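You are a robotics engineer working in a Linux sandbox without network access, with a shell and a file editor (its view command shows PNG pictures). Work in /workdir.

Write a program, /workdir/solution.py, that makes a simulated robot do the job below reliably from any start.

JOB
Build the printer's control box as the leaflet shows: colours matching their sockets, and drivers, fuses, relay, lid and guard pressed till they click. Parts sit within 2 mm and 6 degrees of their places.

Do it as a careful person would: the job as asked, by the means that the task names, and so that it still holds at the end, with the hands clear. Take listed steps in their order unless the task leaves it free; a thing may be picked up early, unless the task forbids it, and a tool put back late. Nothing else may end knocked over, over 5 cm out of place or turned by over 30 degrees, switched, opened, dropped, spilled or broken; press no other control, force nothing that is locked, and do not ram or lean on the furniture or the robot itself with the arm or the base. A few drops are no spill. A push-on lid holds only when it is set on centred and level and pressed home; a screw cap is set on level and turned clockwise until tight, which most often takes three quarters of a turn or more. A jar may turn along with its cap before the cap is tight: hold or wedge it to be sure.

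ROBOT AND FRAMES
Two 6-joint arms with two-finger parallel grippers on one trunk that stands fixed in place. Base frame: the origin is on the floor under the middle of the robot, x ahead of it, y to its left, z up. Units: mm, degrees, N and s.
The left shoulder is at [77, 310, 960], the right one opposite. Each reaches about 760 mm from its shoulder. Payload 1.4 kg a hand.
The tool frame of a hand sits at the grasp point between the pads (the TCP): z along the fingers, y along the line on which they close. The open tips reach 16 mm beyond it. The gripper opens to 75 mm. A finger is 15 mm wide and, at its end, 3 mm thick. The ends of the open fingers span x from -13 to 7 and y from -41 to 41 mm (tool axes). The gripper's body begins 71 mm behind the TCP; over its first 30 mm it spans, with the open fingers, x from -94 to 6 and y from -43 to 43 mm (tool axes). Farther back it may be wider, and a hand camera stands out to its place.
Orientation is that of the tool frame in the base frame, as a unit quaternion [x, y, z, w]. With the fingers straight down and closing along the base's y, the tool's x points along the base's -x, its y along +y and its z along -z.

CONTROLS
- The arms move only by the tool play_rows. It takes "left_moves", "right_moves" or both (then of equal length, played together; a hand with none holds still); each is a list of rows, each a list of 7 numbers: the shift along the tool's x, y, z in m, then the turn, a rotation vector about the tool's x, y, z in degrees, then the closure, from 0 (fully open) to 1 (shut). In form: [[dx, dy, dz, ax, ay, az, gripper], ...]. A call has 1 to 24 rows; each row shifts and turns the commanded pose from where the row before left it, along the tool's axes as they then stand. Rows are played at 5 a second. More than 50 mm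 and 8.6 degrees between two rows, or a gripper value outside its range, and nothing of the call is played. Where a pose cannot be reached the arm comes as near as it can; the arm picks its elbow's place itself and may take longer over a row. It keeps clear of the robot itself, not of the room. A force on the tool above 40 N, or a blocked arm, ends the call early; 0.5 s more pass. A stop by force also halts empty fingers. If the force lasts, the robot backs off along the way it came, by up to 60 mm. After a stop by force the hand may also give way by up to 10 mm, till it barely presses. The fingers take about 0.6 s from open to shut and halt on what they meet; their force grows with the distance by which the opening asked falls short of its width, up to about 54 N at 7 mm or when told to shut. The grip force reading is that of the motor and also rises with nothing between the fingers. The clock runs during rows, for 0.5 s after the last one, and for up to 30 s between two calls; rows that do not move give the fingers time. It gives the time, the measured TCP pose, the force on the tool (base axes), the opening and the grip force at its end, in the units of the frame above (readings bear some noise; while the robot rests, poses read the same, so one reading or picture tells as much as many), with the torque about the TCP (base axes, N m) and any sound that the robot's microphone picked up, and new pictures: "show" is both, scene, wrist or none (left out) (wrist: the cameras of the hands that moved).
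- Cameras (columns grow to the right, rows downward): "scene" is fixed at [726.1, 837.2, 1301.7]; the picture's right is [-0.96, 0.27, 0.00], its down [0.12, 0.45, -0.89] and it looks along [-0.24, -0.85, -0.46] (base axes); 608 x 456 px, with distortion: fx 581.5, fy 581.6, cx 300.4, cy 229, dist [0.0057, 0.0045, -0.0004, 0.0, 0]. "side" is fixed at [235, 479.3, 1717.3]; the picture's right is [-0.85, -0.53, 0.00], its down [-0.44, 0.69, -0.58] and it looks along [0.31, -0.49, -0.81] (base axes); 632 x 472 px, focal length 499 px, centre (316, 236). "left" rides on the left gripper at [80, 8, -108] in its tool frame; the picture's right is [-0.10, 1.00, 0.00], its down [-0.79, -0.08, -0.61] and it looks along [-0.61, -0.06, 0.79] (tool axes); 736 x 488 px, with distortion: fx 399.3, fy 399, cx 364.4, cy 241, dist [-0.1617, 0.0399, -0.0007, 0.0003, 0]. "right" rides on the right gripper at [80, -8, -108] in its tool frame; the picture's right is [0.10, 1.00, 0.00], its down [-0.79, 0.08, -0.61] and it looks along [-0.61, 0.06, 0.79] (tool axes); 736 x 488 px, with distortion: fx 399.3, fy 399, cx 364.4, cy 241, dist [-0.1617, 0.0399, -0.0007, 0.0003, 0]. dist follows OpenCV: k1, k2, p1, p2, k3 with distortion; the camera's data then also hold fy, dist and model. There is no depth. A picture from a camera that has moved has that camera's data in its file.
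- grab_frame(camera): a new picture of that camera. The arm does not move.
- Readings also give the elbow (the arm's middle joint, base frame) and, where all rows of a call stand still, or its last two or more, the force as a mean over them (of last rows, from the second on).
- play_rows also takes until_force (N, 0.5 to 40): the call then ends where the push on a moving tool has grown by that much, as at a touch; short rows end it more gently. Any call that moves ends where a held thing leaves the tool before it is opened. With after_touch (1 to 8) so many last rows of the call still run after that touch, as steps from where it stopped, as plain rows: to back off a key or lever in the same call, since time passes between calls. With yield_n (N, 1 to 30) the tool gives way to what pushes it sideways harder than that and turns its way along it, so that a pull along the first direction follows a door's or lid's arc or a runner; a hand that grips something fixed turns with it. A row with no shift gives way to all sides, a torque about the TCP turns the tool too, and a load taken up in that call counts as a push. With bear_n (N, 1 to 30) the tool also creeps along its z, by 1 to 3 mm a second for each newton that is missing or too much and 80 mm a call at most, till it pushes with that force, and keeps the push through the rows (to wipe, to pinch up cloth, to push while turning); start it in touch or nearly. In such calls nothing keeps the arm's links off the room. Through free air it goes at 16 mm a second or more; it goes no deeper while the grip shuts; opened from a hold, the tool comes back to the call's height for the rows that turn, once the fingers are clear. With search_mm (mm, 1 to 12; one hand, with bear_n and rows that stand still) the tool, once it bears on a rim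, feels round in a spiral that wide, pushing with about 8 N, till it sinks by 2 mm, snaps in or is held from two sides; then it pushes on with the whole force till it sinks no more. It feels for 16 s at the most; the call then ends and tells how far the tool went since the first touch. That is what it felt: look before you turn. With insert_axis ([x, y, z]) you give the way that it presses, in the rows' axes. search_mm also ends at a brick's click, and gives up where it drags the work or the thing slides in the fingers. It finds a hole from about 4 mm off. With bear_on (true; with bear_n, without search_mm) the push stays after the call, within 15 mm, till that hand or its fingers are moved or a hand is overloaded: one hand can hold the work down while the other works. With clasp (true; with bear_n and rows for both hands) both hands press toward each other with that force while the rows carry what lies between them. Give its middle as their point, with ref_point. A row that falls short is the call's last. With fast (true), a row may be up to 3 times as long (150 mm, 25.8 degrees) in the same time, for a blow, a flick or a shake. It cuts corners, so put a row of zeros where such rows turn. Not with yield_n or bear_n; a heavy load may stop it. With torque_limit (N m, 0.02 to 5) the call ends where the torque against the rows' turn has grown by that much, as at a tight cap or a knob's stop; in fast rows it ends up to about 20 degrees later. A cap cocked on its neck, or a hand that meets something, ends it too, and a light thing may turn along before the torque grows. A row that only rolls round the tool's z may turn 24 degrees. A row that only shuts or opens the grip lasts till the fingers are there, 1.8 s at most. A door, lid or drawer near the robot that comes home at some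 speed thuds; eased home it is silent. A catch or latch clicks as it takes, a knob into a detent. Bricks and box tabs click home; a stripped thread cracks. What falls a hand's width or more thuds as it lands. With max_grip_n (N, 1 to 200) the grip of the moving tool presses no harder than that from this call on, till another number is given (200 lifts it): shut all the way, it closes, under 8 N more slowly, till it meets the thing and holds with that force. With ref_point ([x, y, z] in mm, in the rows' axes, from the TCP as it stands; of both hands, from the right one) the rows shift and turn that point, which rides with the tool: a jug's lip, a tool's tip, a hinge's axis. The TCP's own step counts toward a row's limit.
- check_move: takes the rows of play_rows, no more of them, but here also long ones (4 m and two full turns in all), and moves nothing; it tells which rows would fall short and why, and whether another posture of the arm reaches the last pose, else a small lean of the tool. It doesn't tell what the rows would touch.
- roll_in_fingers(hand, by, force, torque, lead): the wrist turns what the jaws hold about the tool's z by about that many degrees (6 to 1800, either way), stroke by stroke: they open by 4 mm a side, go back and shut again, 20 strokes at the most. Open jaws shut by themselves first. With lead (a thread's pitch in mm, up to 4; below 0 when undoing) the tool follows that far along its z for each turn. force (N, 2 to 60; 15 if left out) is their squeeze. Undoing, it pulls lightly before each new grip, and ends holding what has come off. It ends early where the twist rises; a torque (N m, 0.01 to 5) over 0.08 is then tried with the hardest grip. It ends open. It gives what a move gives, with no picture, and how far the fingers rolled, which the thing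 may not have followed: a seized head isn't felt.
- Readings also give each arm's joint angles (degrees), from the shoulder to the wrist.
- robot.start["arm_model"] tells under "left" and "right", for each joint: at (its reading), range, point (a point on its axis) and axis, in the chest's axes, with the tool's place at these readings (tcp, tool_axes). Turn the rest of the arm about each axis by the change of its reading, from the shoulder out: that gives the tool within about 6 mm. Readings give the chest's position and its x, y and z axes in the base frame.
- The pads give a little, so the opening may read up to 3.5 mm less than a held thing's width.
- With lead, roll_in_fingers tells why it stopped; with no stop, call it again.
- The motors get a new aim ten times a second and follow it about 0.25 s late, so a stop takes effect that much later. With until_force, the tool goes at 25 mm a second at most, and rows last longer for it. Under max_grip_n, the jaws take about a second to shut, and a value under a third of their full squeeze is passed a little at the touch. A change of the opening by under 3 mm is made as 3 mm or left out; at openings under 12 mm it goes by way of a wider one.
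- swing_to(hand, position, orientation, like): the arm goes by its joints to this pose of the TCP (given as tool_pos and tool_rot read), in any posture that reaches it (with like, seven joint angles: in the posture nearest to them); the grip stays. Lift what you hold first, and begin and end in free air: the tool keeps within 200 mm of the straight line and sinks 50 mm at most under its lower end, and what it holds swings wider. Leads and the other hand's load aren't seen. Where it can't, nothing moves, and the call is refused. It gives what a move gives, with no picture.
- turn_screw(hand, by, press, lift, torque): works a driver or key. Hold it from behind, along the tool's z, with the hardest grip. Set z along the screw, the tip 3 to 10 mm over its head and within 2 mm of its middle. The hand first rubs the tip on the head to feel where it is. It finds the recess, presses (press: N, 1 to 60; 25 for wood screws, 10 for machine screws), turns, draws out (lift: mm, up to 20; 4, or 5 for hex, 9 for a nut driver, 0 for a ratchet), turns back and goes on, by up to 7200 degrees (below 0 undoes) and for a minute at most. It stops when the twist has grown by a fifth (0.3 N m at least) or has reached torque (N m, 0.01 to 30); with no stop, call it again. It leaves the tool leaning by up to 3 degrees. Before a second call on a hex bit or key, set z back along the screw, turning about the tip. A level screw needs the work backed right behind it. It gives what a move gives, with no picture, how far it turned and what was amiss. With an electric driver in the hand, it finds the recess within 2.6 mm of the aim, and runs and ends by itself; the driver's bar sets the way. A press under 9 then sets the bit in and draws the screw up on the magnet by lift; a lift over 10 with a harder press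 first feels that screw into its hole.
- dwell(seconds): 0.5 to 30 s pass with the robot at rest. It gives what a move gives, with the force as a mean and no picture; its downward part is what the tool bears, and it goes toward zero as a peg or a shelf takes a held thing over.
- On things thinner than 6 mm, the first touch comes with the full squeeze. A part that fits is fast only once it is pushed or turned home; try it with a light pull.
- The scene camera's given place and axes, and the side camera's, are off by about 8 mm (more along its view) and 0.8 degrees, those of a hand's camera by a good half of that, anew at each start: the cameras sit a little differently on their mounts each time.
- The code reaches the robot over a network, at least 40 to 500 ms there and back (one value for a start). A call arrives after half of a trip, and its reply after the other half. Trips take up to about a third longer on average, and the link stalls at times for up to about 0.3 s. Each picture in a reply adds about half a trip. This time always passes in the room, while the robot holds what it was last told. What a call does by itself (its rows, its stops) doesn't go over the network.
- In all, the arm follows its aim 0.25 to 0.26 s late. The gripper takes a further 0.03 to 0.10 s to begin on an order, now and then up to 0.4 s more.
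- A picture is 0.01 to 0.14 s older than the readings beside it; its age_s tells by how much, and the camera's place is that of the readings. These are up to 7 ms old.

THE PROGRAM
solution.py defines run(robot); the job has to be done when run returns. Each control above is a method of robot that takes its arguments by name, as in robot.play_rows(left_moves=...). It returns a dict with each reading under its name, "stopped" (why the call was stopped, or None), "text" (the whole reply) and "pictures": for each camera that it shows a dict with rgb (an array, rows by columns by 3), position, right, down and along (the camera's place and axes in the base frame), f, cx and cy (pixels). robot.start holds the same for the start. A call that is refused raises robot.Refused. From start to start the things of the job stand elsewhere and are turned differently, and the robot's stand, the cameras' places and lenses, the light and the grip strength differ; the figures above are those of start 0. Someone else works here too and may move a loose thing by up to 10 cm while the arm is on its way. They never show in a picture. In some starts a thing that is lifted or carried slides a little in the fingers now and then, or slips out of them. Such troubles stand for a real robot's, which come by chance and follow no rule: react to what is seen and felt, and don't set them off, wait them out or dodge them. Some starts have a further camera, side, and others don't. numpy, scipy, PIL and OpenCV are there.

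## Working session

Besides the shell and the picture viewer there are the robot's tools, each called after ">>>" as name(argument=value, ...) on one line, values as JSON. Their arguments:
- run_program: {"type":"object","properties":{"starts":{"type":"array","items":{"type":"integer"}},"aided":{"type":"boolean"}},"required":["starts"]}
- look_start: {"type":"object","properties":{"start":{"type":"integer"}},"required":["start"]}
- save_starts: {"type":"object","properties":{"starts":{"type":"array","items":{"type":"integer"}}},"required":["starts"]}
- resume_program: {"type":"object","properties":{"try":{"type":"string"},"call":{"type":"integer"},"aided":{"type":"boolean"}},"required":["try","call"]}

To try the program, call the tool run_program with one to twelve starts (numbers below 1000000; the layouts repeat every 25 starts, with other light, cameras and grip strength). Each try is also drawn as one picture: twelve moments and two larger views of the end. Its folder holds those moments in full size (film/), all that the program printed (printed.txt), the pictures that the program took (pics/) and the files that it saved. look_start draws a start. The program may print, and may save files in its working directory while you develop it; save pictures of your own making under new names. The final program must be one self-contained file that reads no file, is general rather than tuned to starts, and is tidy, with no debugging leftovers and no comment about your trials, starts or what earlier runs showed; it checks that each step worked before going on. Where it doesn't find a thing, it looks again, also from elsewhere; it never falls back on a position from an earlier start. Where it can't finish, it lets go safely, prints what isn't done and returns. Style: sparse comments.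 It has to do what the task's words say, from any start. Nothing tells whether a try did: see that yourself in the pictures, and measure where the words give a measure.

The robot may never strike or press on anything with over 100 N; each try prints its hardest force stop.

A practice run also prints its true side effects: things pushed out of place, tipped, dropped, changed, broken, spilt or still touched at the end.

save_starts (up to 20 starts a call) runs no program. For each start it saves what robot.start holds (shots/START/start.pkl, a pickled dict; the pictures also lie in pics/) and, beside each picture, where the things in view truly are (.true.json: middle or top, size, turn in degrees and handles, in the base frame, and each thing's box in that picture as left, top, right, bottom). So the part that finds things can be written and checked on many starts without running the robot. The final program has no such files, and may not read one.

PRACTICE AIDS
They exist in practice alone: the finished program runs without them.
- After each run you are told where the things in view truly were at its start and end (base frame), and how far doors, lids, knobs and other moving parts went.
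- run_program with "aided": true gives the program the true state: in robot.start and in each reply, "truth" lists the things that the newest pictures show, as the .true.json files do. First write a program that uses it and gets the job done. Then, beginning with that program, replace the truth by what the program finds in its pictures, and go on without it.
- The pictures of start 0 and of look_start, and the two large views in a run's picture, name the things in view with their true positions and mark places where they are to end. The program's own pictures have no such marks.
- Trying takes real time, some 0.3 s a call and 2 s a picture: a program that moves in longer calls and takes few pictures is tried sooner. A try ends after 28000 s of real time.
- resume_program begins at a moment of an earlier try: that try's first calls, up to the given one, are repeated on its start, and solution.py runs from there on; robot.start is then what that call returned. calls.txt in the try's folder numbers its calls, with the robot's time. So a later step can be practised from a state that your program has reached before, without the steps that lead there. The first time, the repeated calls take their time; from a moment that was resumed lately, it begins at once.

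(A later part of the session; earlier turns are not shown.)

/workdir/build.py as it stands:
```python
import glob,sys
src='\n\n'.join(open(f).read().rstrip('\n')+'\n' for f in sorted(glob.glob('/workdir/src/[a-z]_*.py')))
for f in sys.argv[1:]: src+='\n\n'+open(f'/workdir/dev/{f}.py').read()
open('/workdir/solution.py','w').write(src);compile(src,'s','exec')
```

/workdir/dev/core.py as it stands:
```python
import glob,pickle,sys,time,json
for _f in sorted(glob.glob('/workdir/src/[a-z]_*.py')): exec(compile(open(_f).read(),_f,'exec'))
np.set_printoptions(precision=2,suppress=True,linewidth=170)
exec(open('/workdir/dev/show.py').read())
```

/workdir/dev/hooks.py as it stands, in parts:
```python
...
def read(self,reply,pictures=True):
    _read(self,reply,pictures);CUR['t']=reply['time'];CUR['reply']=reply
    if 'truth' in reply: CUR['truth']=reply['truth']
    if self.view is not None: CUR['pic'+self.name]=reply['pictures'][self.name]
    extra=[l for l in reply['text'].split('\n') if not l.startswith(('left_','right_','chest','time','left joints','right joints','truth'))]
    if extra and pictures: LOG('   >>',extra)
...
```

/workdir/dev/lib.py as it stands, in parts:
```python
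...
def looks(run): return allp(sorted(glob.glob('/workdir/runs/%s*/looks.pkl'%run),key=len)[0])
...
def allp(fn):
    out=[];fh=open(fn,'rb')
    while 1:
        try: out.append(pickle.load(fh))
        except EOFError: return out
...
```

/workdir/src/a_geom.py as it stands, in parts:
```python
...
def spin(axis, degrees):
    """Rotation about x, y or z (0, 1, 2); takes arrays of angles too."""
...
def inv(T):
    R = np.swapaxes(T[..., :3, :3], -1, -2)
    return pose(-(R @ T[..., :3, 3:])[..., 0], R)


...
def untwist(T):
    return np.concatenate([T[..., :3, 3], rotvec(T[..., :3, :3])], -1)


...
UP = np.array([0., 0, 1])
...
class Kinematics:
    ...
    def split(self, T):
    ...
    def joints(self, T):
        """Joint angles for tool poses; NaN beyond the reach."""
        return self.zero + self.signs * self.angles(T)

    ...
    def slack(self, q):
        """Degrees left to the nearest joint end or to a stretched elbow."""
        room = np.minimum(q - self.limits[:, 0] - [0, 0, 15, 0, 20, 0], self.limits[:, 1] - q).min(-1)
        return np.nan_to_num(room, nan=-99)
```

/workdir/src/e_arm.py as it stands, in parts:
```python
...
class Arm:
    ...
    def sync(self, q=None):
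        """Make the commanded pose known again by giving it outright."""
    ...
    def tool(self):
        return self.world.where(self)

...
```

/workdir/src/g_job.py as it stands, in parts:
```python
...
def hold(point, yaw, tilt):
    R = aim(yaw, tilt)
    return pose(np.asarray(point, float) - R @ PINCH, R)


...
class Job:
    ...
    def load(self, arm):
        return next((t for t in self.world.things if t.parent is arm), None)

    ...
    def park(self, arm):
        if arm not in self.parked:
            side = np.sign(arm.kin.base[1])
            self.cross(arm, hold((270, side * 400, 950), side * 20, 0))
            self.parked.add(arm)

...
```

```bash
cd /workdir && cat > dev/t24.py <<'EOF'
exec(open('/workdir/dev/lib.py').read())
N=[]
for f in sorted(glob.glob('/workdir/runs/%s*/nudges.pkl'%sys.argv[1])):
    A=allp(f);groups=np.split(np.arange(len(A)),[i for i,n in enumerate(A) if n[6]==1][1:])
    N+=[A[i] for g in groups if len(g)<14 for i in g if A[i][1][2]>45]
dq=np.array([n[2] for n in N]);got=np.array([n[3] for n in N]);k=np.array([n[6] for n in N]);drag=np.array([n[4] for n in N])
print(len(N),'uncommanded',[(got[dq[:,j]==0,j].mean().round(2).item(),got[dq[:,j]==0,j].std().round(2).item()) for j in range(6)])
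for j in range(6):
    for s in(1,-1):
        out=[]
        for lo,hi in((0,.1),(.1,.2),(.2,.35),(.35,.6),(.6,3)):
            i=(dq[:,j]*s>lo)&(dq[:,j]*s<=hi)
            if i.sum()>2: e=(got-dq)[i,j]*s;out.append('n%3d %5.2f±%.2f'%(i.sum(),e.mean(),e.std()))
            else: out.append(' '*15)
        print('J%d %+d'%(j,s),' | '.join(out),' drag %.2f'%drag[:,(1-s)//2,j].mean())
i=(dq[:,1]>.2);print(np.c_[dq[i,1],got[i,1],drag[i,0,1],k[i]][np.argsort(dq[i,1])].T[:,-22:])
EOF
python dev/t24.py '01[67]'
```

```text
267 uncommanded [(-0.01, 0.06), (0.0, 0.06), (-0.01, 0.15), (0.01, 0.15), (0.0, 0.06), (0.01, 0.06)]
J0 +1                 | n 14 -0.10±0.06 | n  9 -0.24±0.06 |                 |                  drag 0.06
J0 -1                 | n  3 -0.14±0.06 | n  8 -0.21±0.12 |                 |                  drag 0.03
J1 +1 n  5 -0.01±0.10 | n 16  0.12±0.18 | n 14  0.05±0.19 | n 15  0.07±0.23 | n  5  0.03±0.30  drag -0.04
J1 -1 n 17 -0.03±0.14 | n 28 -0.06±0.13 | n 46 -0.22±0.11 | n  4 -0.25±0.13 |                  drag 0.24
J2 +1 n  4 -0.00±0.17 | n 10 -0.02±0.22 | n  6 -0.21±0.15 | n  5  0.19±0.52 |                  drag -0.00
J2 -1 n  3  0.10±0.21 | n 15  0.10±0.30 | n 24 -0.11±0.24 | n 12 -0.23±0.27 |                  drag 0.08
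J3 +1 n  4  0.07±0.16 | n 13  0.13±0.26 | n 18  0.11±0.27 | n  7 -0.28±0.16 |                  drag -0.01
J3 -1 n 11  0.09±0.08 | n  9  0.03±0.12 | n 28 -0.02±0.27 | n 31 -0.03±0.29 | n  6  0.09±0.16  drag 0.03
J4 +1 n  8  0.04±0.11 | n 31  0.01±0.12 | n 16 -0.02±0.16 | n  6 -0.17±0.13 |                  drag 0.01
J4 -1 n  6  0.07±0.05 | n 35 -0.02±0.11 | n 16 -0.05±0.14 | n  8  0.07±0.15 |                  drag -0.00
J5 +1 n  9  0.02±0.07 | n 26 -0.02±0.09 | n 24 -0.09±0.14 | n  6 -0.09±0.13 |                  drag 0.06
J5 -1 n 20  0.01±0.12 | n 47 -0.04±0.08 | n 23 -0.03±0.13 | n  7  0.02±0.14 |                  drag 0.06
[[ 0.33  0.34  0.35  0.37  0.39  0.4   0.4   0.46  0.46  0.5   0.5   0.5   0.5   0.53  0.56  0.57  0.57  0.66  0.72  1.01  1.06  1.11]
 [ 0.16  0.35  0.22  0.53  0.71  0.42  0.16  0.27  0.65  0.12  0.77  0.72  0.36  0.81  0.95  0.86  0.57  0.68  0.99  1.05  1.38  0.58]
 [ 0.01 -0.24  0.2  -0.05 -0.15 -0.01  0.18  0.   -0.09 -0.01 -0.11 -0.09 -0.03 -0.1  -0.1   0.   -0.12 -0.03 -0.05  0.14  0.06  0.  ]
 [ 1.    8.    2.    1.    1.    1.    2.    1.    1.    1.    1.    1.    1.    1.    1.    1.    1.    1.    1.    1.    1.    1.  ]]
```

```bash
cd /workdir && grep -B3 -A2 ">> \[\"left" runs/017_start6/log.txt | cut -c1-300; python - <<'EOF'
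exec(open('/workdir/dev/lib.py').read())
L=looks('017_start6')
for n in(36,37,38): print(L[n]['hand'],L[n]['q'],L[n]['tool'][:3,3],L[n]['call'])
EOF
grep -n " 32[0-9]\.\| 31[0-9]\." runs/017_start6/calls.txt
```

```text
 312.0   look036 r 
 312.0   ident fan [ 322. -441.  758.] lead 76 0.73 c1.00 n187 s0 yaw 58 up [-0. -0.  1.] cpu 0.6
 318.4   look037 r 
 325.8    >> ["left hand out of reach, approached as far as the arm can: row 7 (row 7: the arm would meet the robot's body; short by 9.0 mm and 2.0 degrees)"]
 326.7 TROUBLE the left arm was stopped: out of reach
 332.4   look038 l 
right [-25.76  10.14 117.21  45.34  88.05   2.71] [ 305.8  -421.29  875.31] 60
right [42.23 17.89 85.45 69.56 88.05  3.12] [308.5  -85.77 969.58] 61
left [-0.4  20.72 82.5  77.31 88.45  4.59] [393.3  279.83 968.65] 66
60:60 312.0 s play_rows
61:61 318.4 s play_rows
62:62 323.9 s play_rows
63:63 325.8 s play_rows
64:64 326.7 s swing_to
65:65 328.5 s play_rows
```

```bash
cd /workdir && cat > dev/x8.py <<'EOF'
def run(robot):
    j=Job(robot);rng=np.random.default_rng(0);out=[]
    for a in j.arms:
        a.sync();j.park(a)
    for a in j.arms:
        s=np.sign(a.kin.base[1])
        while len(out)<(250 if s>0 else 600):
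            az=rng.uniform(-65,45)*s;d=rng.uniform(170,400);z=rng.choice([765,800,850,900,960,1000])
            T=hold(a.kin.base*[1,1,0]+spin(2,az)[:,0]*d+UP*z,az+rng.uniform(-100,100),rng.uniform(-30,57))
            q=a.kin.joints(T)
            if a.kin.slack(q)<3 or T[0,3]<230: continue
            P=a.kin.tool(np.linspace(a.cmd,q,3));st=untwist(inv(P[:-1])@P[1:])*np.repeat([.001,180/np.pi],3)
            r=robot.check_move(**{a.name+'_moves':np.c_[st,np.zeros(2)].tolist()})
            out.append((a.name,q,T,r['text']))
    pickle.dump(out,open('checks.pkl','wb'))
EOF
python build.py show hooks x8
```

```text
(no output)
```

>>> run_program(starts=[12], aided=true)

```text
start 12: the program ran to its end; ended at 267 s after 604 calls; force stops 0; side effects: none; picture: runs/020_start12/film.png
truly, at the start (base frame, mm): controller case middle [526.0, -32.0, 761.0], turned 159.0 degrees; main board middle [412.0, 206.0, 765.0], turned -96.0 degrees; case fan middle [435.0, -322.0, 759.0], turned -110.0 degrees; stepper driver middle [390.0, 348.0, 765.0], turned -96.0 degrees; stepper driver middle [386.0, 307.0, 765.0], turned -96.0 degrees; stepper driver middle [455.0, 342.0, 765.0], turned -96.0 degrees; stepper driver middle [451.0, 300.0, 765.0], turned -96.0 degrees; blade fuse middle [395.0, 396.0, 764.0], turned -96.0 degrees; blade fuse middle [460.0, 390.0, 764.0], turned -96.0 degrees; relay middle [472.0, -422.0, 762.0], turned -6.0 degrees; case lid middle [417.0, -209.0, 781.0], turned -88.0 degrees; fan guard middle [396.0, -421.0, 758.0], turned -169.0 degrees; lid tray middle [416.0, -287.0, 754.0], turned -88.0 degrees; board tray middle [414.0, 284.0, 755.0], turned -96.0 degrees; battery cell middle [560.0, 490.0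, 759.0], turned 0.0 degrees; battery cell middle [570.0, 525.0, 759.0], turned 0.0 degrees
truly, at the end (base frame, mm): controller case middle [526.0, -32.0, 761.0], turned 159.0 degrees; main board middle [412.0, 206.0, 765.0], turned -96.0 degrees; case fan middle [435.0, -322.0, 759.0], turned -110.0 degrees; stepper driver middle [390.0, 348.0, 765.0], turned -96.0 degrees; stepper driver middle [386.0, 307.0, 765.0], turned -96.0 degrees; stepper driver middle [455.0, 342.0, 765.0], turned -96.0 degrees; stepper driver middle [451.0, 300.0, 765.0], turned -96.0 degrees; blade fuse middle [395.0, 396.0, 764.0], turned -96.0 degrees; blade fuse middle [460.0, 390.0, 764.0], turned -96.0 degrees; relay middle [472.0, -422.0, 762.0], turned -6.0 degrees; case lid middle [417.0, -209.0, 781.0], turned -88.0 degrees; fan guard middle [396.0, -421.0, 758.0], turned -169.0 degrees; lid tray middle [416.0, -287.0, 754.0], turned -88.0 degrees; board tray middle [414.0, 284.0, 755.0], turned -96.0 degrees; red lead middle [433.0, -520.0, 752.0]; green lead middle [433.0, -588.0, 752.0]
truly, parts that move: brass insert slides from 0 (shut) to 3 (open) mm: 0 at the start, 0 to 0 on the way, 0 at the end
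```

```bash
cd /workdir && cat > dev/t27.py <<'EOF'
exec(open('/workdir/dev/lib.py').read())
import re,collections
C=pickle.load(open(sorted(glob.glob('runs/*/checks.pkl'))[-1],'rb'))
print(collections.Counter(re.sub(r'[-\d.]+','#',c[3])[:260] for c in C).most_common(8))
EOF
python dev/t27.py
```

```text
[('every row is in reach', 575), ("right hand would fall short: row # (row #: the arm would meet the robot's body; short by # mm and # degrees; no clear posture reaches the last pose from here; it does with the tool turned by [#, #, #] degrees about the base axes)", 12), ("left hand would fall short: row # (row #: the arm would meet the robot's body; short by # mm and # degrees; no clear posture reaches the last pose from here; it does with the tool turned by [#, #, #] degrees about the base axes)", 10), ("left hand would fall short: row # (row #: the arm would meet the robot's body; short by # mm and # degrees; another posture of the arm reaches the last pose)", 1), ("right hand would fall short: row # (row #: the arm would meet the robot's body; short by # mm and # degrees; another posture of the arm reaches the last pose)", 1), ("right hand would fall short: row # (row #: the arm would meet the robot's body; short by # mm and # degrees; no clear posture reaches the last pose from here)", 1)]
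```

```bash
cd /workdir; wc -l src/*.py dev/*.py build.py; cat src/a_geom.py src/b_vision.py
```

```text
   174 src/a_geom.py
   260 src/b_vision.py
   117 src/c_parts.py
   262 src/d_world.py
   206 src/e_arm.py
   157 src/f_find.py
   522 src/g_job.py
     9 dev/aid.py
    41 dev/arm.py
    25 dev/ba.py
     4 dev/core.py
    97 dev/hooks.py
    45 dev/jba.py
    47 dev/kin.py
    21 dev/lib.py
     6 dev/lk.py
    21 dev/parts.py
     4 dev/raw.py
    36 dev/sheet.py
    49 dev/show.py
    24 dev/t1.py
    36 dev/t10.py
    26 dev/t11.py
    31 dev/t12.py
    19 dev/t13.py
    17 dev/t14.py
    10 dev/t15.py
    28 dev/t16.py
    22 dev/t17.py
    27 dev/t18.py
    14 dev/t19.py
    24 dev/t2.py
    30 dev/t20.py
    17 dev/t21.py
     9 dev/t22.py
    26 dev/t23.py
    16 dev/t24.py
     6 dev/t25.py
    10 dev/t26.py
     4 dev/t27.py
    15 dev/t3.py
     9 dev/t4.py
    12 dev/t5.py
    29 dev/t6.py
     7 dev/t7.py
    27 dev/t8.py
    18 dev/t9.py
    12 dev/truth.py
   206 dev/vis.py
    61 dev/x1.py
    65 dev/x2.py
    64 dev/x3.py
    11 dev/x4.py
    26 dev/x5.py
    31 dev/x6.py
    23 dev/x7.py
    15 dev/x8.py
     4 build.py
  3134 total
"""Builds the printer's control box with two soft arms.

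The hand cameras fit edge models of the parts. One Kalman filter holds the parts' poses and the
errors of the arms' readings, so each part is lined up with its seat by sight before it is pressed.
Units: mm, degrees, N. Poses are 4 x 4 matrices; twists are (shift, rotation vector in rad).
"""
import copy
import functools
import itertools

import cv2
import numpy as np
from scipy.spatial import ConvexHull
from scipy.spatial.transform import Rotation


# ---------------------------------------------------------------- geometry

def spin(axis, degrees):
    """Rotation about x, y or z (0, 1, 2); takes arrays of angles too."""
    a = np.radians(degrees)
    i, j = (axis + 1) % 3, (axis + 2) % 3
    R = np.zeros(np.shape(a) + (3, 3))
    R[..., axis, axis] = 1
    R[..., i, i] = R[..., j, j] = np.cos(a)
    R[..., j, i] = np.sin(a)
    R[..., i, j] = -np.sin(a)
    return R


def pose(p=(0, 0, 0), R=np.eye(3)):
    T = np.zeros(np.broadcast_shapes(np.shape(p)[:-1], np.shape(R)[:-2]) + (4, 4))
    T[..., :3, :3], T[..., :3, 3], T[..., 3, 3] = R, p, 1
    return T


def flat(x, y, z, yaw=0):
    return pose((x, y, z), spin(2, yaw))


def raised(T, height):
    return pose((0, 0, height)) @ T


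def inv(T):
    R = np.swapaxes(T[..., :3, :3], -1, -2)
    return pose(-(R @ T[..., :3, 3:])[..., 0], R)


def xf(T, P):
    return np.asarray(P, float) @ np.swapaxes(T[..., :3, :3], -1, -2) + (
        T[..., None, :3, 3] if np.ndim(P) > 1 else T[..., :3, 3])


def rot(v):
    return Rotation.from_rotvec(v).as_matrix()


def rotvec(R):
    return Rotation.from_matrix(R).as_rotvec()


def twist(v):
    return pose(v[:3], rot(v[3:]))


def untwist(T):
    return np.concatenate([T[..., :3, 3], rotvec(T[..., :3, :3])], -1)


def adjoint(T):
    R = T[:3, :3]
    return np.block([[R, np.cross(T[:3, 3], R.T).T], [0 * R, R]])


def unit(v):
    return v / (np.linalg.norm(v, axis=-1, keepdims=True) + 1e-12)


def wrap(a, period=360):
    return (a + period / 2) % period - period / 2


def heading(T):
    return np.degrees(np.arctan2(T[1, 0] - T[0, 1], T[0, 0] + T[1, 1]))


def angle(T):
    return np.degrees(np.arccos(np.clip((np.trace(T[:3, :3]) - 1) / 2, -1, 1)))


def spread(mm, degrees):
    return np.diag(np.r_[np.ones(3) * mm, np.ones(3) * np.radians(degrees)] ** 2)


def between(A, B, share):
    share = np.asarray(share, float)[..., None]
    turn = rotvec(A[:3, :3].T @ B[:3, :3])
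    return pose(A[:3, 3] + share * (B[:3, 3] - A[:3, 3]), A[:3, :3] @ rot(share * turn))


DOWN = np.diag([-1., 1, -1])
UP = np.array([0., 0, 1])


def aim(yaw, tilt):
    """Tool axes with the fingers down, leaning forward (away from the camera) by tilt."""
    return spin(2, yaw) @ spin(1, -np.asarray(tilt, float)) @ DOWN


class Kinematics:
    """Closed-form model: a vertical joint, three pitch joints, then yaw and roll."""

    def __init__(self, start, hand):
        model, used = start['arm_model'][hand], [0, 1, 3, 4, 5, 6]
        chest = pose(start['chest position'], np.array(start['chest axes'], float).T)
        P = xf(chest, np.array(model['point'])[used])
        A = unit(np.array(model['axis'])[used] @ chest[:3, :3].T)
        T = chest @ pose(model['tcp'], Rotation.from_matrix(np.array(model['tool_axes']).T).as_matrix())
        self.q0, self.limits = np.array(model['at'], float)[used], np.array(model['range'], float)[used]
        self.base = P[0]
        centre = P[5] + A[5] * ((P[4] - P[5]) @ A[5])
        self.wrist = xf(inv(T), centre)
        azimuth, pitch = self.split(T)[:2]
        plane = (np.vstack([P, centre]) - self.base) @ spin(2, azimuth)
        c = plane[:, 0] + 1j * plane[:, 2]
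        self.shoulder, self.links = c[1], (abs(c[2] - c[1]), abs(c[3] - c[2]))
        self.stub = (c[6] - c[3]) * np.exp(1j * np.radians(pitch))
        M = spin(2, azimuth) @ spin(1, pitch)
        self.signs = np.sign([A[0, 2], *(A[1:4] @ M[:, 1]), A[4] @ M[:, 0], -A[5] @ T[:3, 2]])
        self.zero = self.q0 - self.signs * self.angles(T)

    def split(self, T):
        w = xf(T, self.wrist) - self.base
        azimuth = np.degrees(np.arctan2(w[..., 1], w[..., 0]))
        R = spin(2, -azimuth) @ T[..., :3, :3] @ DOWN
        pitch, yaw, roll = np.degrees([np.arctan2(R[..., 0, 2], R[..., 2, 2]),
                                       np.arcsin(np.clip(-R[..., 1, 2], -1, 1)),
                                       np.arctan2(R[..., 1, 0], R[..., 1, 1])])
        return azimuth, pitch, yaw, roll, np.hypot(w[..., 0], w[..., 1]) + 1j * w[..., 2]

    def angles(self, T):
        azimuth, pitch, yaw, roll, w = self.split(T)
        c = w - self.stub * np.exp(-1j * np.radians(pitch)) - self.shoulder
        (a, b), d = self.links, np.abs(c)
        with np.errstate(invalid='ignore'):
            upper = -np.degrees(np.angle(c) + np.arccos((a * a + d * d - b * b) / (2 * a * d)))
            fore = -np.degrees(np.angle(c) - np.arccos((b * b + d * d - a * a) / (2 * b * d)))
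        return np.stack([azimuth, upper, fore - upper, pitch - fore, yaw, roll], -1)

    def joints(self, T):
        """Joint angles for tool poses; NaN beyond the reach."""
        return self.zero + self.signs * self.angles(T)

    def chain(self, q):
        a = (q - self.zero) * self.signs
        pitch = np.cumsum(a[..., 1:4], -1)
        return a, pitch[..., 2], np.exp(-1j * np.radians(pitch)) * [*self.links, self.stub]

    def tool(self, q):
        a, pitch, links = self.chain(q)
        w = self.shoulder + links.sum(-1)
        Z = spin(2, a[..., 0])
        R = Z @ spin(1, pitch) @ spin(0, a[..., 4]) @ spin(2, a[..., 5]) @ DOWN
        return pose(self.base + Z[..., 0] * w.real[..., None] + UP * w.imag[..., None] - R @ self.wrist, R)

    def jacobian(self, q):
        """Twist of the tool, in its own axes, for a degree of each joint."""
        return untwist(inv(self.tool(q)) @ self.tool(q + .01 * np.eye(6))).T * 100

    def slack(self, q):
        """Degrees left to the nearest joint end or to a stretched elbow."""
        room = np.minimum(q - self.limits[:, 0] - [0, 0, 15, 0, 20, 0], self.limits[:, 1] - q).min(-1)
        return np.nan_to_num(room, nan=-99)
# ---------------------------------------------------------------- edge models and pictures

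GREY = (115, 115, 110)


class View:
    """A picture with its distortion taken out."""
    maps = {}

    def __init__(self, picture):
        h, w = picture['rgb'].shape[:2]
        dist = np.array(picture.get('dist', np.zeros(5)), float)
        pad = np.array((64, 32) if dist[0] < -.05 else (0, 0))
        self.f = f = float(picture['f'])
        self.c = pad + [picture['cx'], picture['cy']]
        self.size = (int(w + 2 * pad[0]), int(h + 2 * pad[1]))
        key = (f, *self.c, *self.size, *dist)
        if key not in self.maps:
            K = np.array([[f, 0, picture['cx'] - .5], [0, picture.get('fy', f), picture['cy'] - .5], [0, 0, 1]])
            N = np.array([[f, 0, self.c[0]], [0, f, self.c[1]], [0, 0, 1]])
            x, y = cv2.initUndistortRectifyMap(K, dist, None, N, self.size, cv2.CV_32FC1)
            self.maps[key] = x, y, (x > 2) & (x < w - 3) & (y > 2) & (y < h - 3)
        x, y, self.valid = self.maps[key]
        self.image = cv2.remap(picture['rgb'].astype(np.float32), x, y, cv2.INTER_CUBIC,
                               borderMode=cv2.BORDER_REPLICATE)
        self.soft = cv2.GaussianBlur(self.image, (0, 0), .6)
        axes = np.c_[picture['right'], picture['down'], picture['along']]
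        self.given = pose(picture['position'], Rotation.from_matrix(axes).as_matrix())
        self.slopes = {}

    def even(self):
        """The picture with light and shade divided out, in which faint tints stand out."""
        view, image = copy.copy(self), cv2.GaussianBlur(self.image, (0, 0), 1.2)
        view.image = view.soft = 500 * chroma(image) / (image.mean(2, keepdims=True) + 10)
        view.slopes = {}
        return view

    def pixel(self, P):
        return P[..., :2] / np.maximum(P[..., 2:], 1) * self.f + self.c

    def ray(self, uv):
        uv = (np.asarray(uv, float) - self.c) / self.f
        return unit(np.concatenate([uv, np.ones(uv.shape[:-1] + (1,))], -1))

    def colours(self, uv):
        grid = np.float32(uv if uv.ndim == 3 else uv[:, None])
        found = cv2.remap(self.soft, grid[..., 0], grid[..., 1], cv2.INTER_CUBIC, borderMode=cv2.BORDER_REPLICATE)
        return found.reshape(uv.shape[:-1] + (3,))

    def shows(self, P):
        i = np.rint(np.clip(self.pixel(P), -1, self.size)).astype(int)
        inside = (P[..., 2] > 20) & (i >= 0).all(-1) & (i < self.size).all(-1)
        return inside & self.valid[i[..., 1] % self.size[1], i[..., 0] % self.size[0]]

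    def slope(self, blur):
        if blur not in self.slopes:
            image = cv2.GaussianBlur(self.image, (0, 0), .9 * blur)
            gain = self.valid[..., None] * np.float32(blur / 2)
            self.slopes[blur] = [cv2.Sobel(image, -1, *order, ksize=1) * gain for order in ((1, 0), (0, 1))]
        return self.slopes[blur]


def rect(x, y, a, b, r=0):
    corners = np.array([[1, 1], [-1, 1], [-1, -1], [1, -1]]) * [a / 2 - r, b / 2 - r] + [x, y]
    if not r:
        return corners
    t = np.radians(np.add.outer(90 * np.arange(4), [0, 45, 90])).ravel()
    return np.repeat(corners, 3, 0) + r * np.c_[np.cos(t), np.sin(t)]


def disc(x, y, r, n=12):
    t = np.arange(n) * 2 * np.pi / n
    return np.c_[np.cos(t), np.sin(t)] * r * 2 / (1 + np.cos(np.pi / n)) + [x, y]


def prism(outline, z0, z1, colour, weight=1):
    return np.vstack([np.c_[outline, np.full(len(outline), z)] for z in (z0, z1)]), colour, weight


def peg(x, y, r, z0, z1, colour):
    shank = prism(disc(x, y, r, 8), z0, z1 - r, colour)[0]
    return np.vstack([shank, np.c_[disc(x, y, r / 3, 8), np.full(8, z1)]]), colour, 1


def mark(outline, z, colour, layer=1, weight=1):
    return prism(outline, z - .01, z + .004 * layer, colour, weight)


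class Model:
    """Convex solids (corners, colour, weight of the edges) with points along their edges."""

    def __init__(self, solids, step=1.5, outline_only=False):
        self.solids, self.planes, self.mates, points = solids, [], [], []
        for k, (corners, colour, weight) in enumerate(solids):
            hull = ConvexHull(corners)
            self.planes.append(hull.equations[np.unique(hull.equations.round(6), axis=0, return_index=True)[1]])
            thin = np.ptp(corners, axis=0).min() < .1
            for i, near in enumerate(hull.neighbors if weight else ()):
                for side, j in enumerate(near):
                    m, n = hull.equations[[i, j], :3]
                    if j < i or m @ n > .9999 or thin and max(m[2], n[2]) < .9:
                        continue
                    a, b = corners[np.delete(hull.simplices[i], side)]
                    length = np.linalg.norm(b - a)
                    count = max(1, round(length / step))
                    rounded = outline_only or m @ n > .5
                    points += [np.r_[a + (b - a) * (t + .5) / count, (b - a) / length, m, n, k, rounded,
                                     weight * min(1, length / count / step)] for t in range(count) if length > .5]
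        points = np.reshape(points, (-1, 15))
        self.P, self.tangent, self.face_a, self.face_b = np.split(points[:, :12], 4, 1)
        self.owner, self.rounded, self.weight = points[:, 12].astype(int), points[:, 13] > 0, points[:, 14]
        self.colours = np.array([s[1] for s in solids] + [GREY], float)
        self.middles = np.array([s[0].mean(0) for s in solids])
        self.radii = np.array([np.linalg.norm(s[0] - s[0].mean(0), axis=1).max() for s in solids])
        corners = np.vstack([s[0] for s in solids])
        self.corners = corners[ConvexHull(corners).vertices]
        self.centre, self.half = (corners.min(0) + corners.max(0)) / 2, np.ptp(corners, axis=0) / 2

    def cast(self, T, rays):
        """First hits of the camera's rays with the model at T: range, solid and face normal."""
        eye, rays = inv(T)[:3, 3], rays @ T[:3, :3]
        far, who, normal = np.full(len(rays), 1e9), np.full(len(rays), -1), np.zeros(rays.shape)
        m = self.middles - eye
        near = (rays @ m.T) ** 2 > (m * m).sum(1) - self.radii ** 2
        for k in np.flatnonzero(near.any(0)):
            i, planes = np.flatnonzero(near[:, k]), self.planes[k]
            rate = rays[i] @ planes[:, :3].T + 1e-12
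            t = -(planes[:, :3] @ eye + planes[:, 3]) / rate
            entry = np.where(rate < 0, t, -1e9)
            first = entry.max(1)
            hit = (first < np.where(rate > 0, t, 1e9).min(1)) & (first < far[i]) & (first > 0)
            far[i[hit]], who[i[hit]], normal[i[hit]] = first[hit], k, planes[entry.argmax(1)[hit], :3]
        return far, who, normal

    def hits(self, T, rays, others):
        """As cast, with the colours; other things, and mates that move along with it, count as solid -2."""
        far, who, normal = self.cast(T, rays)
        colour = self.colours[who]
        for model, place in [*others, *((model, T @ place) for model, place in self.mates)]:
            far2, who2, _ = model.cast(place, rays)
            front = far2 < far
            far[front], who[front], colour[front] = far2[front], -2, model.colours[who2[front]]
        return far, who, normal, colour

    def edges(self, view, T, others=()):
        """The edge points that show with the model at T in the camera's frame."""
        sight = self.P - inv(T)[:3, 3]
        a, b = (sight * self.face_a).sum(1) < 0, (sight * self.face_b).sum(1) < 0
        C = xf(T, self.P)
        i = np.flatnonzero(np.where(self.rounded, a != b, a | b) & (self.weight > 0) & view.shows(C))
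        C, along = C[i], self.tangent[i] @ T[:3, :3].T
        side = np.cross(unit(C), along)
        length = np.linalg.norm(side, axis=1)
        side = unit(side) * .2
        hit = self.hits(T, unit(np.vstack([C + side, C - side])), others)
        far, who, normal, colour = (np.stack(np.split(x, 2)) for x in hit)
        far -= np.linalg.norm(C, axis=1)
        mine = who == self.owner[i]
        same = (colour[0] == colour[1]).all(1) & (who >= 0).all(0)
        ok = (mine & (np.abs(far) < 2.5)).any(0) & ~(~mine & (far < -1)).any(0) & (length > .3)
        ok &= ~(same & ((normal[0] * normal[1]).sum(1) > .9) & (np.abs(far[0] - far[1]) < 2.5))
        found = dict(i=i, P=self.P[i], n=unit(side[:, :2]), step=colour[0] - colour[1], known=(who != -1).all(0),
                     w=self.weight[i] * length * np.where(same, .5, 1))
        return {k: v[ok] for k, v in found.items()}

    def surface(self, view, T, others=(), n=26):
        """A grid over the model's patch of the picture: seen colours, the model's colours and solids."""
        uv = view.pixel(xf(T, self.corners))
        low, high = np.maximum(uv.min(0) - 3, 0), np.minimum(uv.max(0) + 3, view.size)
        uv = np.stack(np.meshgrid(*np.linspace(low, high, n).T), -1).reshape(-1, 2)
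        rays = view.ray(uv)
        _, who, _, colour = self.hits(T, rays, others)
        return view.colours(uv), colour, np.where(view.shows(rays * 100), who, -2)


def chroma(colour):
    return colour - colour.mean(-1, keepdims=True)


def likeness(seen, colour):
    """From 0 to 1, how far seen colours have the hue of a strong colour, in shade or in glare."""
    c, least = chroma(seen), .27 if colour == YELLOW else .15
    same_hue = np.clip((unit(c) @ unit(chroma(np.array(colour, float))) - .85) / .08, 0, 1)
    return same_hue * np.clip((np.linalg.norm(c, axis=-1) / (seen.max(-1) + 15) - least) / .15, 0, 1)


def response(slope, edges):
    """How well colour slopes (points, samples, 3) suit the colour steps of the edge points."""
    step = edges['step']
    light, hue = step.mean(1), chroma(step)
    size = np.sqrt((slope * slope).sum(2))
    coloured = np.minimum(size, np.maximum(np.einsum('nsc,nc->ns', slope, unit(hue)), 0) * 2.5)
    shaded = np.maximum(slope.sum(2) * np.sign(light)[:, None], 0) * .57
    return np.where((np.linalg.norm(hue, axis=1) > 35)[:, None], coloured,
                    np.where(((np.abs(light) > 45) & edges['known'])[:, None], shaded, size))


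def find_edges(view, edges, uv, reach):
    """Where each edge truly lies, within reach pixels across it, and how clear it is."""
    s = np.arange(-reach - 1.5, reach + 1.6, .5)
    profile = view.colours(uv[:, None] + edges['n'][:, None] * s[:, None])
    r = response(profile[:, 2:] - profile[:, :-2], edges)
    s, m = s[2:-2], r[:, 1:-1]
    merit = ((m >= r[:, :-2]) & (m > r[:, 2:])) * m / (m + 15) * np.exp(-(s / reach) ** 2)
    k, j = np.arange(len(uv)), merit.argmax(1)
    a, b, c = r[k, j], r[k, j + 1], r[k, j + 2]
    shift = s[j] + np.clip(.25 * (a - c) / np.minimum(a - 2 * b + c, -1e-6), -.25, .25)
    light = profile.mean(2)
    before, after = light[k, j], light[k, j + 4]
    shift += .25 * (after - before) / (after + before + 10)  # blur in linear light widens what is bright
    return uv + edges['n'] * shift[:, None], (merit[k, j] > 0) * b * b / (b * b + 64)


class Fit:
    """A model's pose in the camera's frame, refined from a guess; prior is the information about centre."""

    def __init__(self, view, model, guess, centre, prior, others=(), reaches=(4, 2.5, 1.5)):
        self.T, self.H, self.score, self.seen, self.edges = guess, np.zeros((6, 6)), 0., 0., None
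        for k, reach in enumerate(reaches):
            if k in (0, len(reaches) - 1) or reach > 3:
                e = model.edges(view, self.T, others)
            if len(e['i']) < 15:
                return
            goal, clear = find_edges(view, e, view.pixel(xf(self.T, e['P'])), reach)
            for width in (.6, .4, .3, .3):
                C = xf(self.T, e['P'])
                miss = ((goal - view.pixel(C)) * e['n']).sum(1)
                w = e['w'] * clear / (1 + (miss / (reach * width)) ** 2) ** 2
                g = (np.c_[e['n'], -(e['n'] * C[:, :2]).sum(1) / C[:, 2]] * (view.f / C[:, 2:])) @ self.T[:3, :3]
                J = np.c_[g, np.cross(e['P'], g)]
                H = 2 * (J * w[:, None]).T @ J
                pull = 2 * J.T @ (w * miss) - prior @ untwist(inv(centre) @ self.T)
                self.T = self.T @ twist(np.linalg.solve(H + prior, pull))
        good = clear * np.exp(-.5 * (miss / .6) ** 2)
        self.H, self.seen, self.score = H, e['w'].sum(), good @ e['w'] / e['w'].sum()
        self.edges = dict(e, good=good, miss=miss, J=J, used=w)
        offset = untwist(inv(centre) @ self.T)
        self.surprise = offset @ prior @ offset


def sweep(view, model, T, span, others=(), blur=1):
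    """The best sideways shift of the model within span pixels: score and pose."""
    e = model.edges(view, T, others)
    if len(e['i']) < 15:
        return 0., T
    pick = np.linspace(0, len(e['i']) - 1, min(160, len(e['i']))).astype(int)
    e = {k: v[pick] for k, v in e.items()}
    steps = np.arange(-(span // blur), span // blur + 1) * blur
    shifts = np.stack(np.meshgrid(steps, steps), -1).reshape(-1, 2).astype(int)
    uv = np.rint(view.pixel(xf(T, e['P']))).astype(int)
    x, y = (np.clip(uv[:, k, None] + shifts[:, k], 0, view.size[k] - 1) for k in (0, 1))
    gx, gy = (g.reshape(-1, 3).take(y * view.size[0] + x, 0) for g in view.slope(blur))
    nx, ny = np.float32(e['n']).T[:, :, None, None]
    across = gy * nx - gx * ny
    r = np.maximum(response(gx * nx + gy * ny, e) - np.sqrt((across * across).sum(2)), 0)
    scores = e['w'] @ (r / (r + 6)) / e['w'].sum()
    middle = xf(T, e['P'].mean(0))
    moved = view.ray(view.pixel(middle) + shifts[scores.argmax()])
    return scores.max(), pose(R=rot(np.cross(unit(middle), moved))) @ T
```

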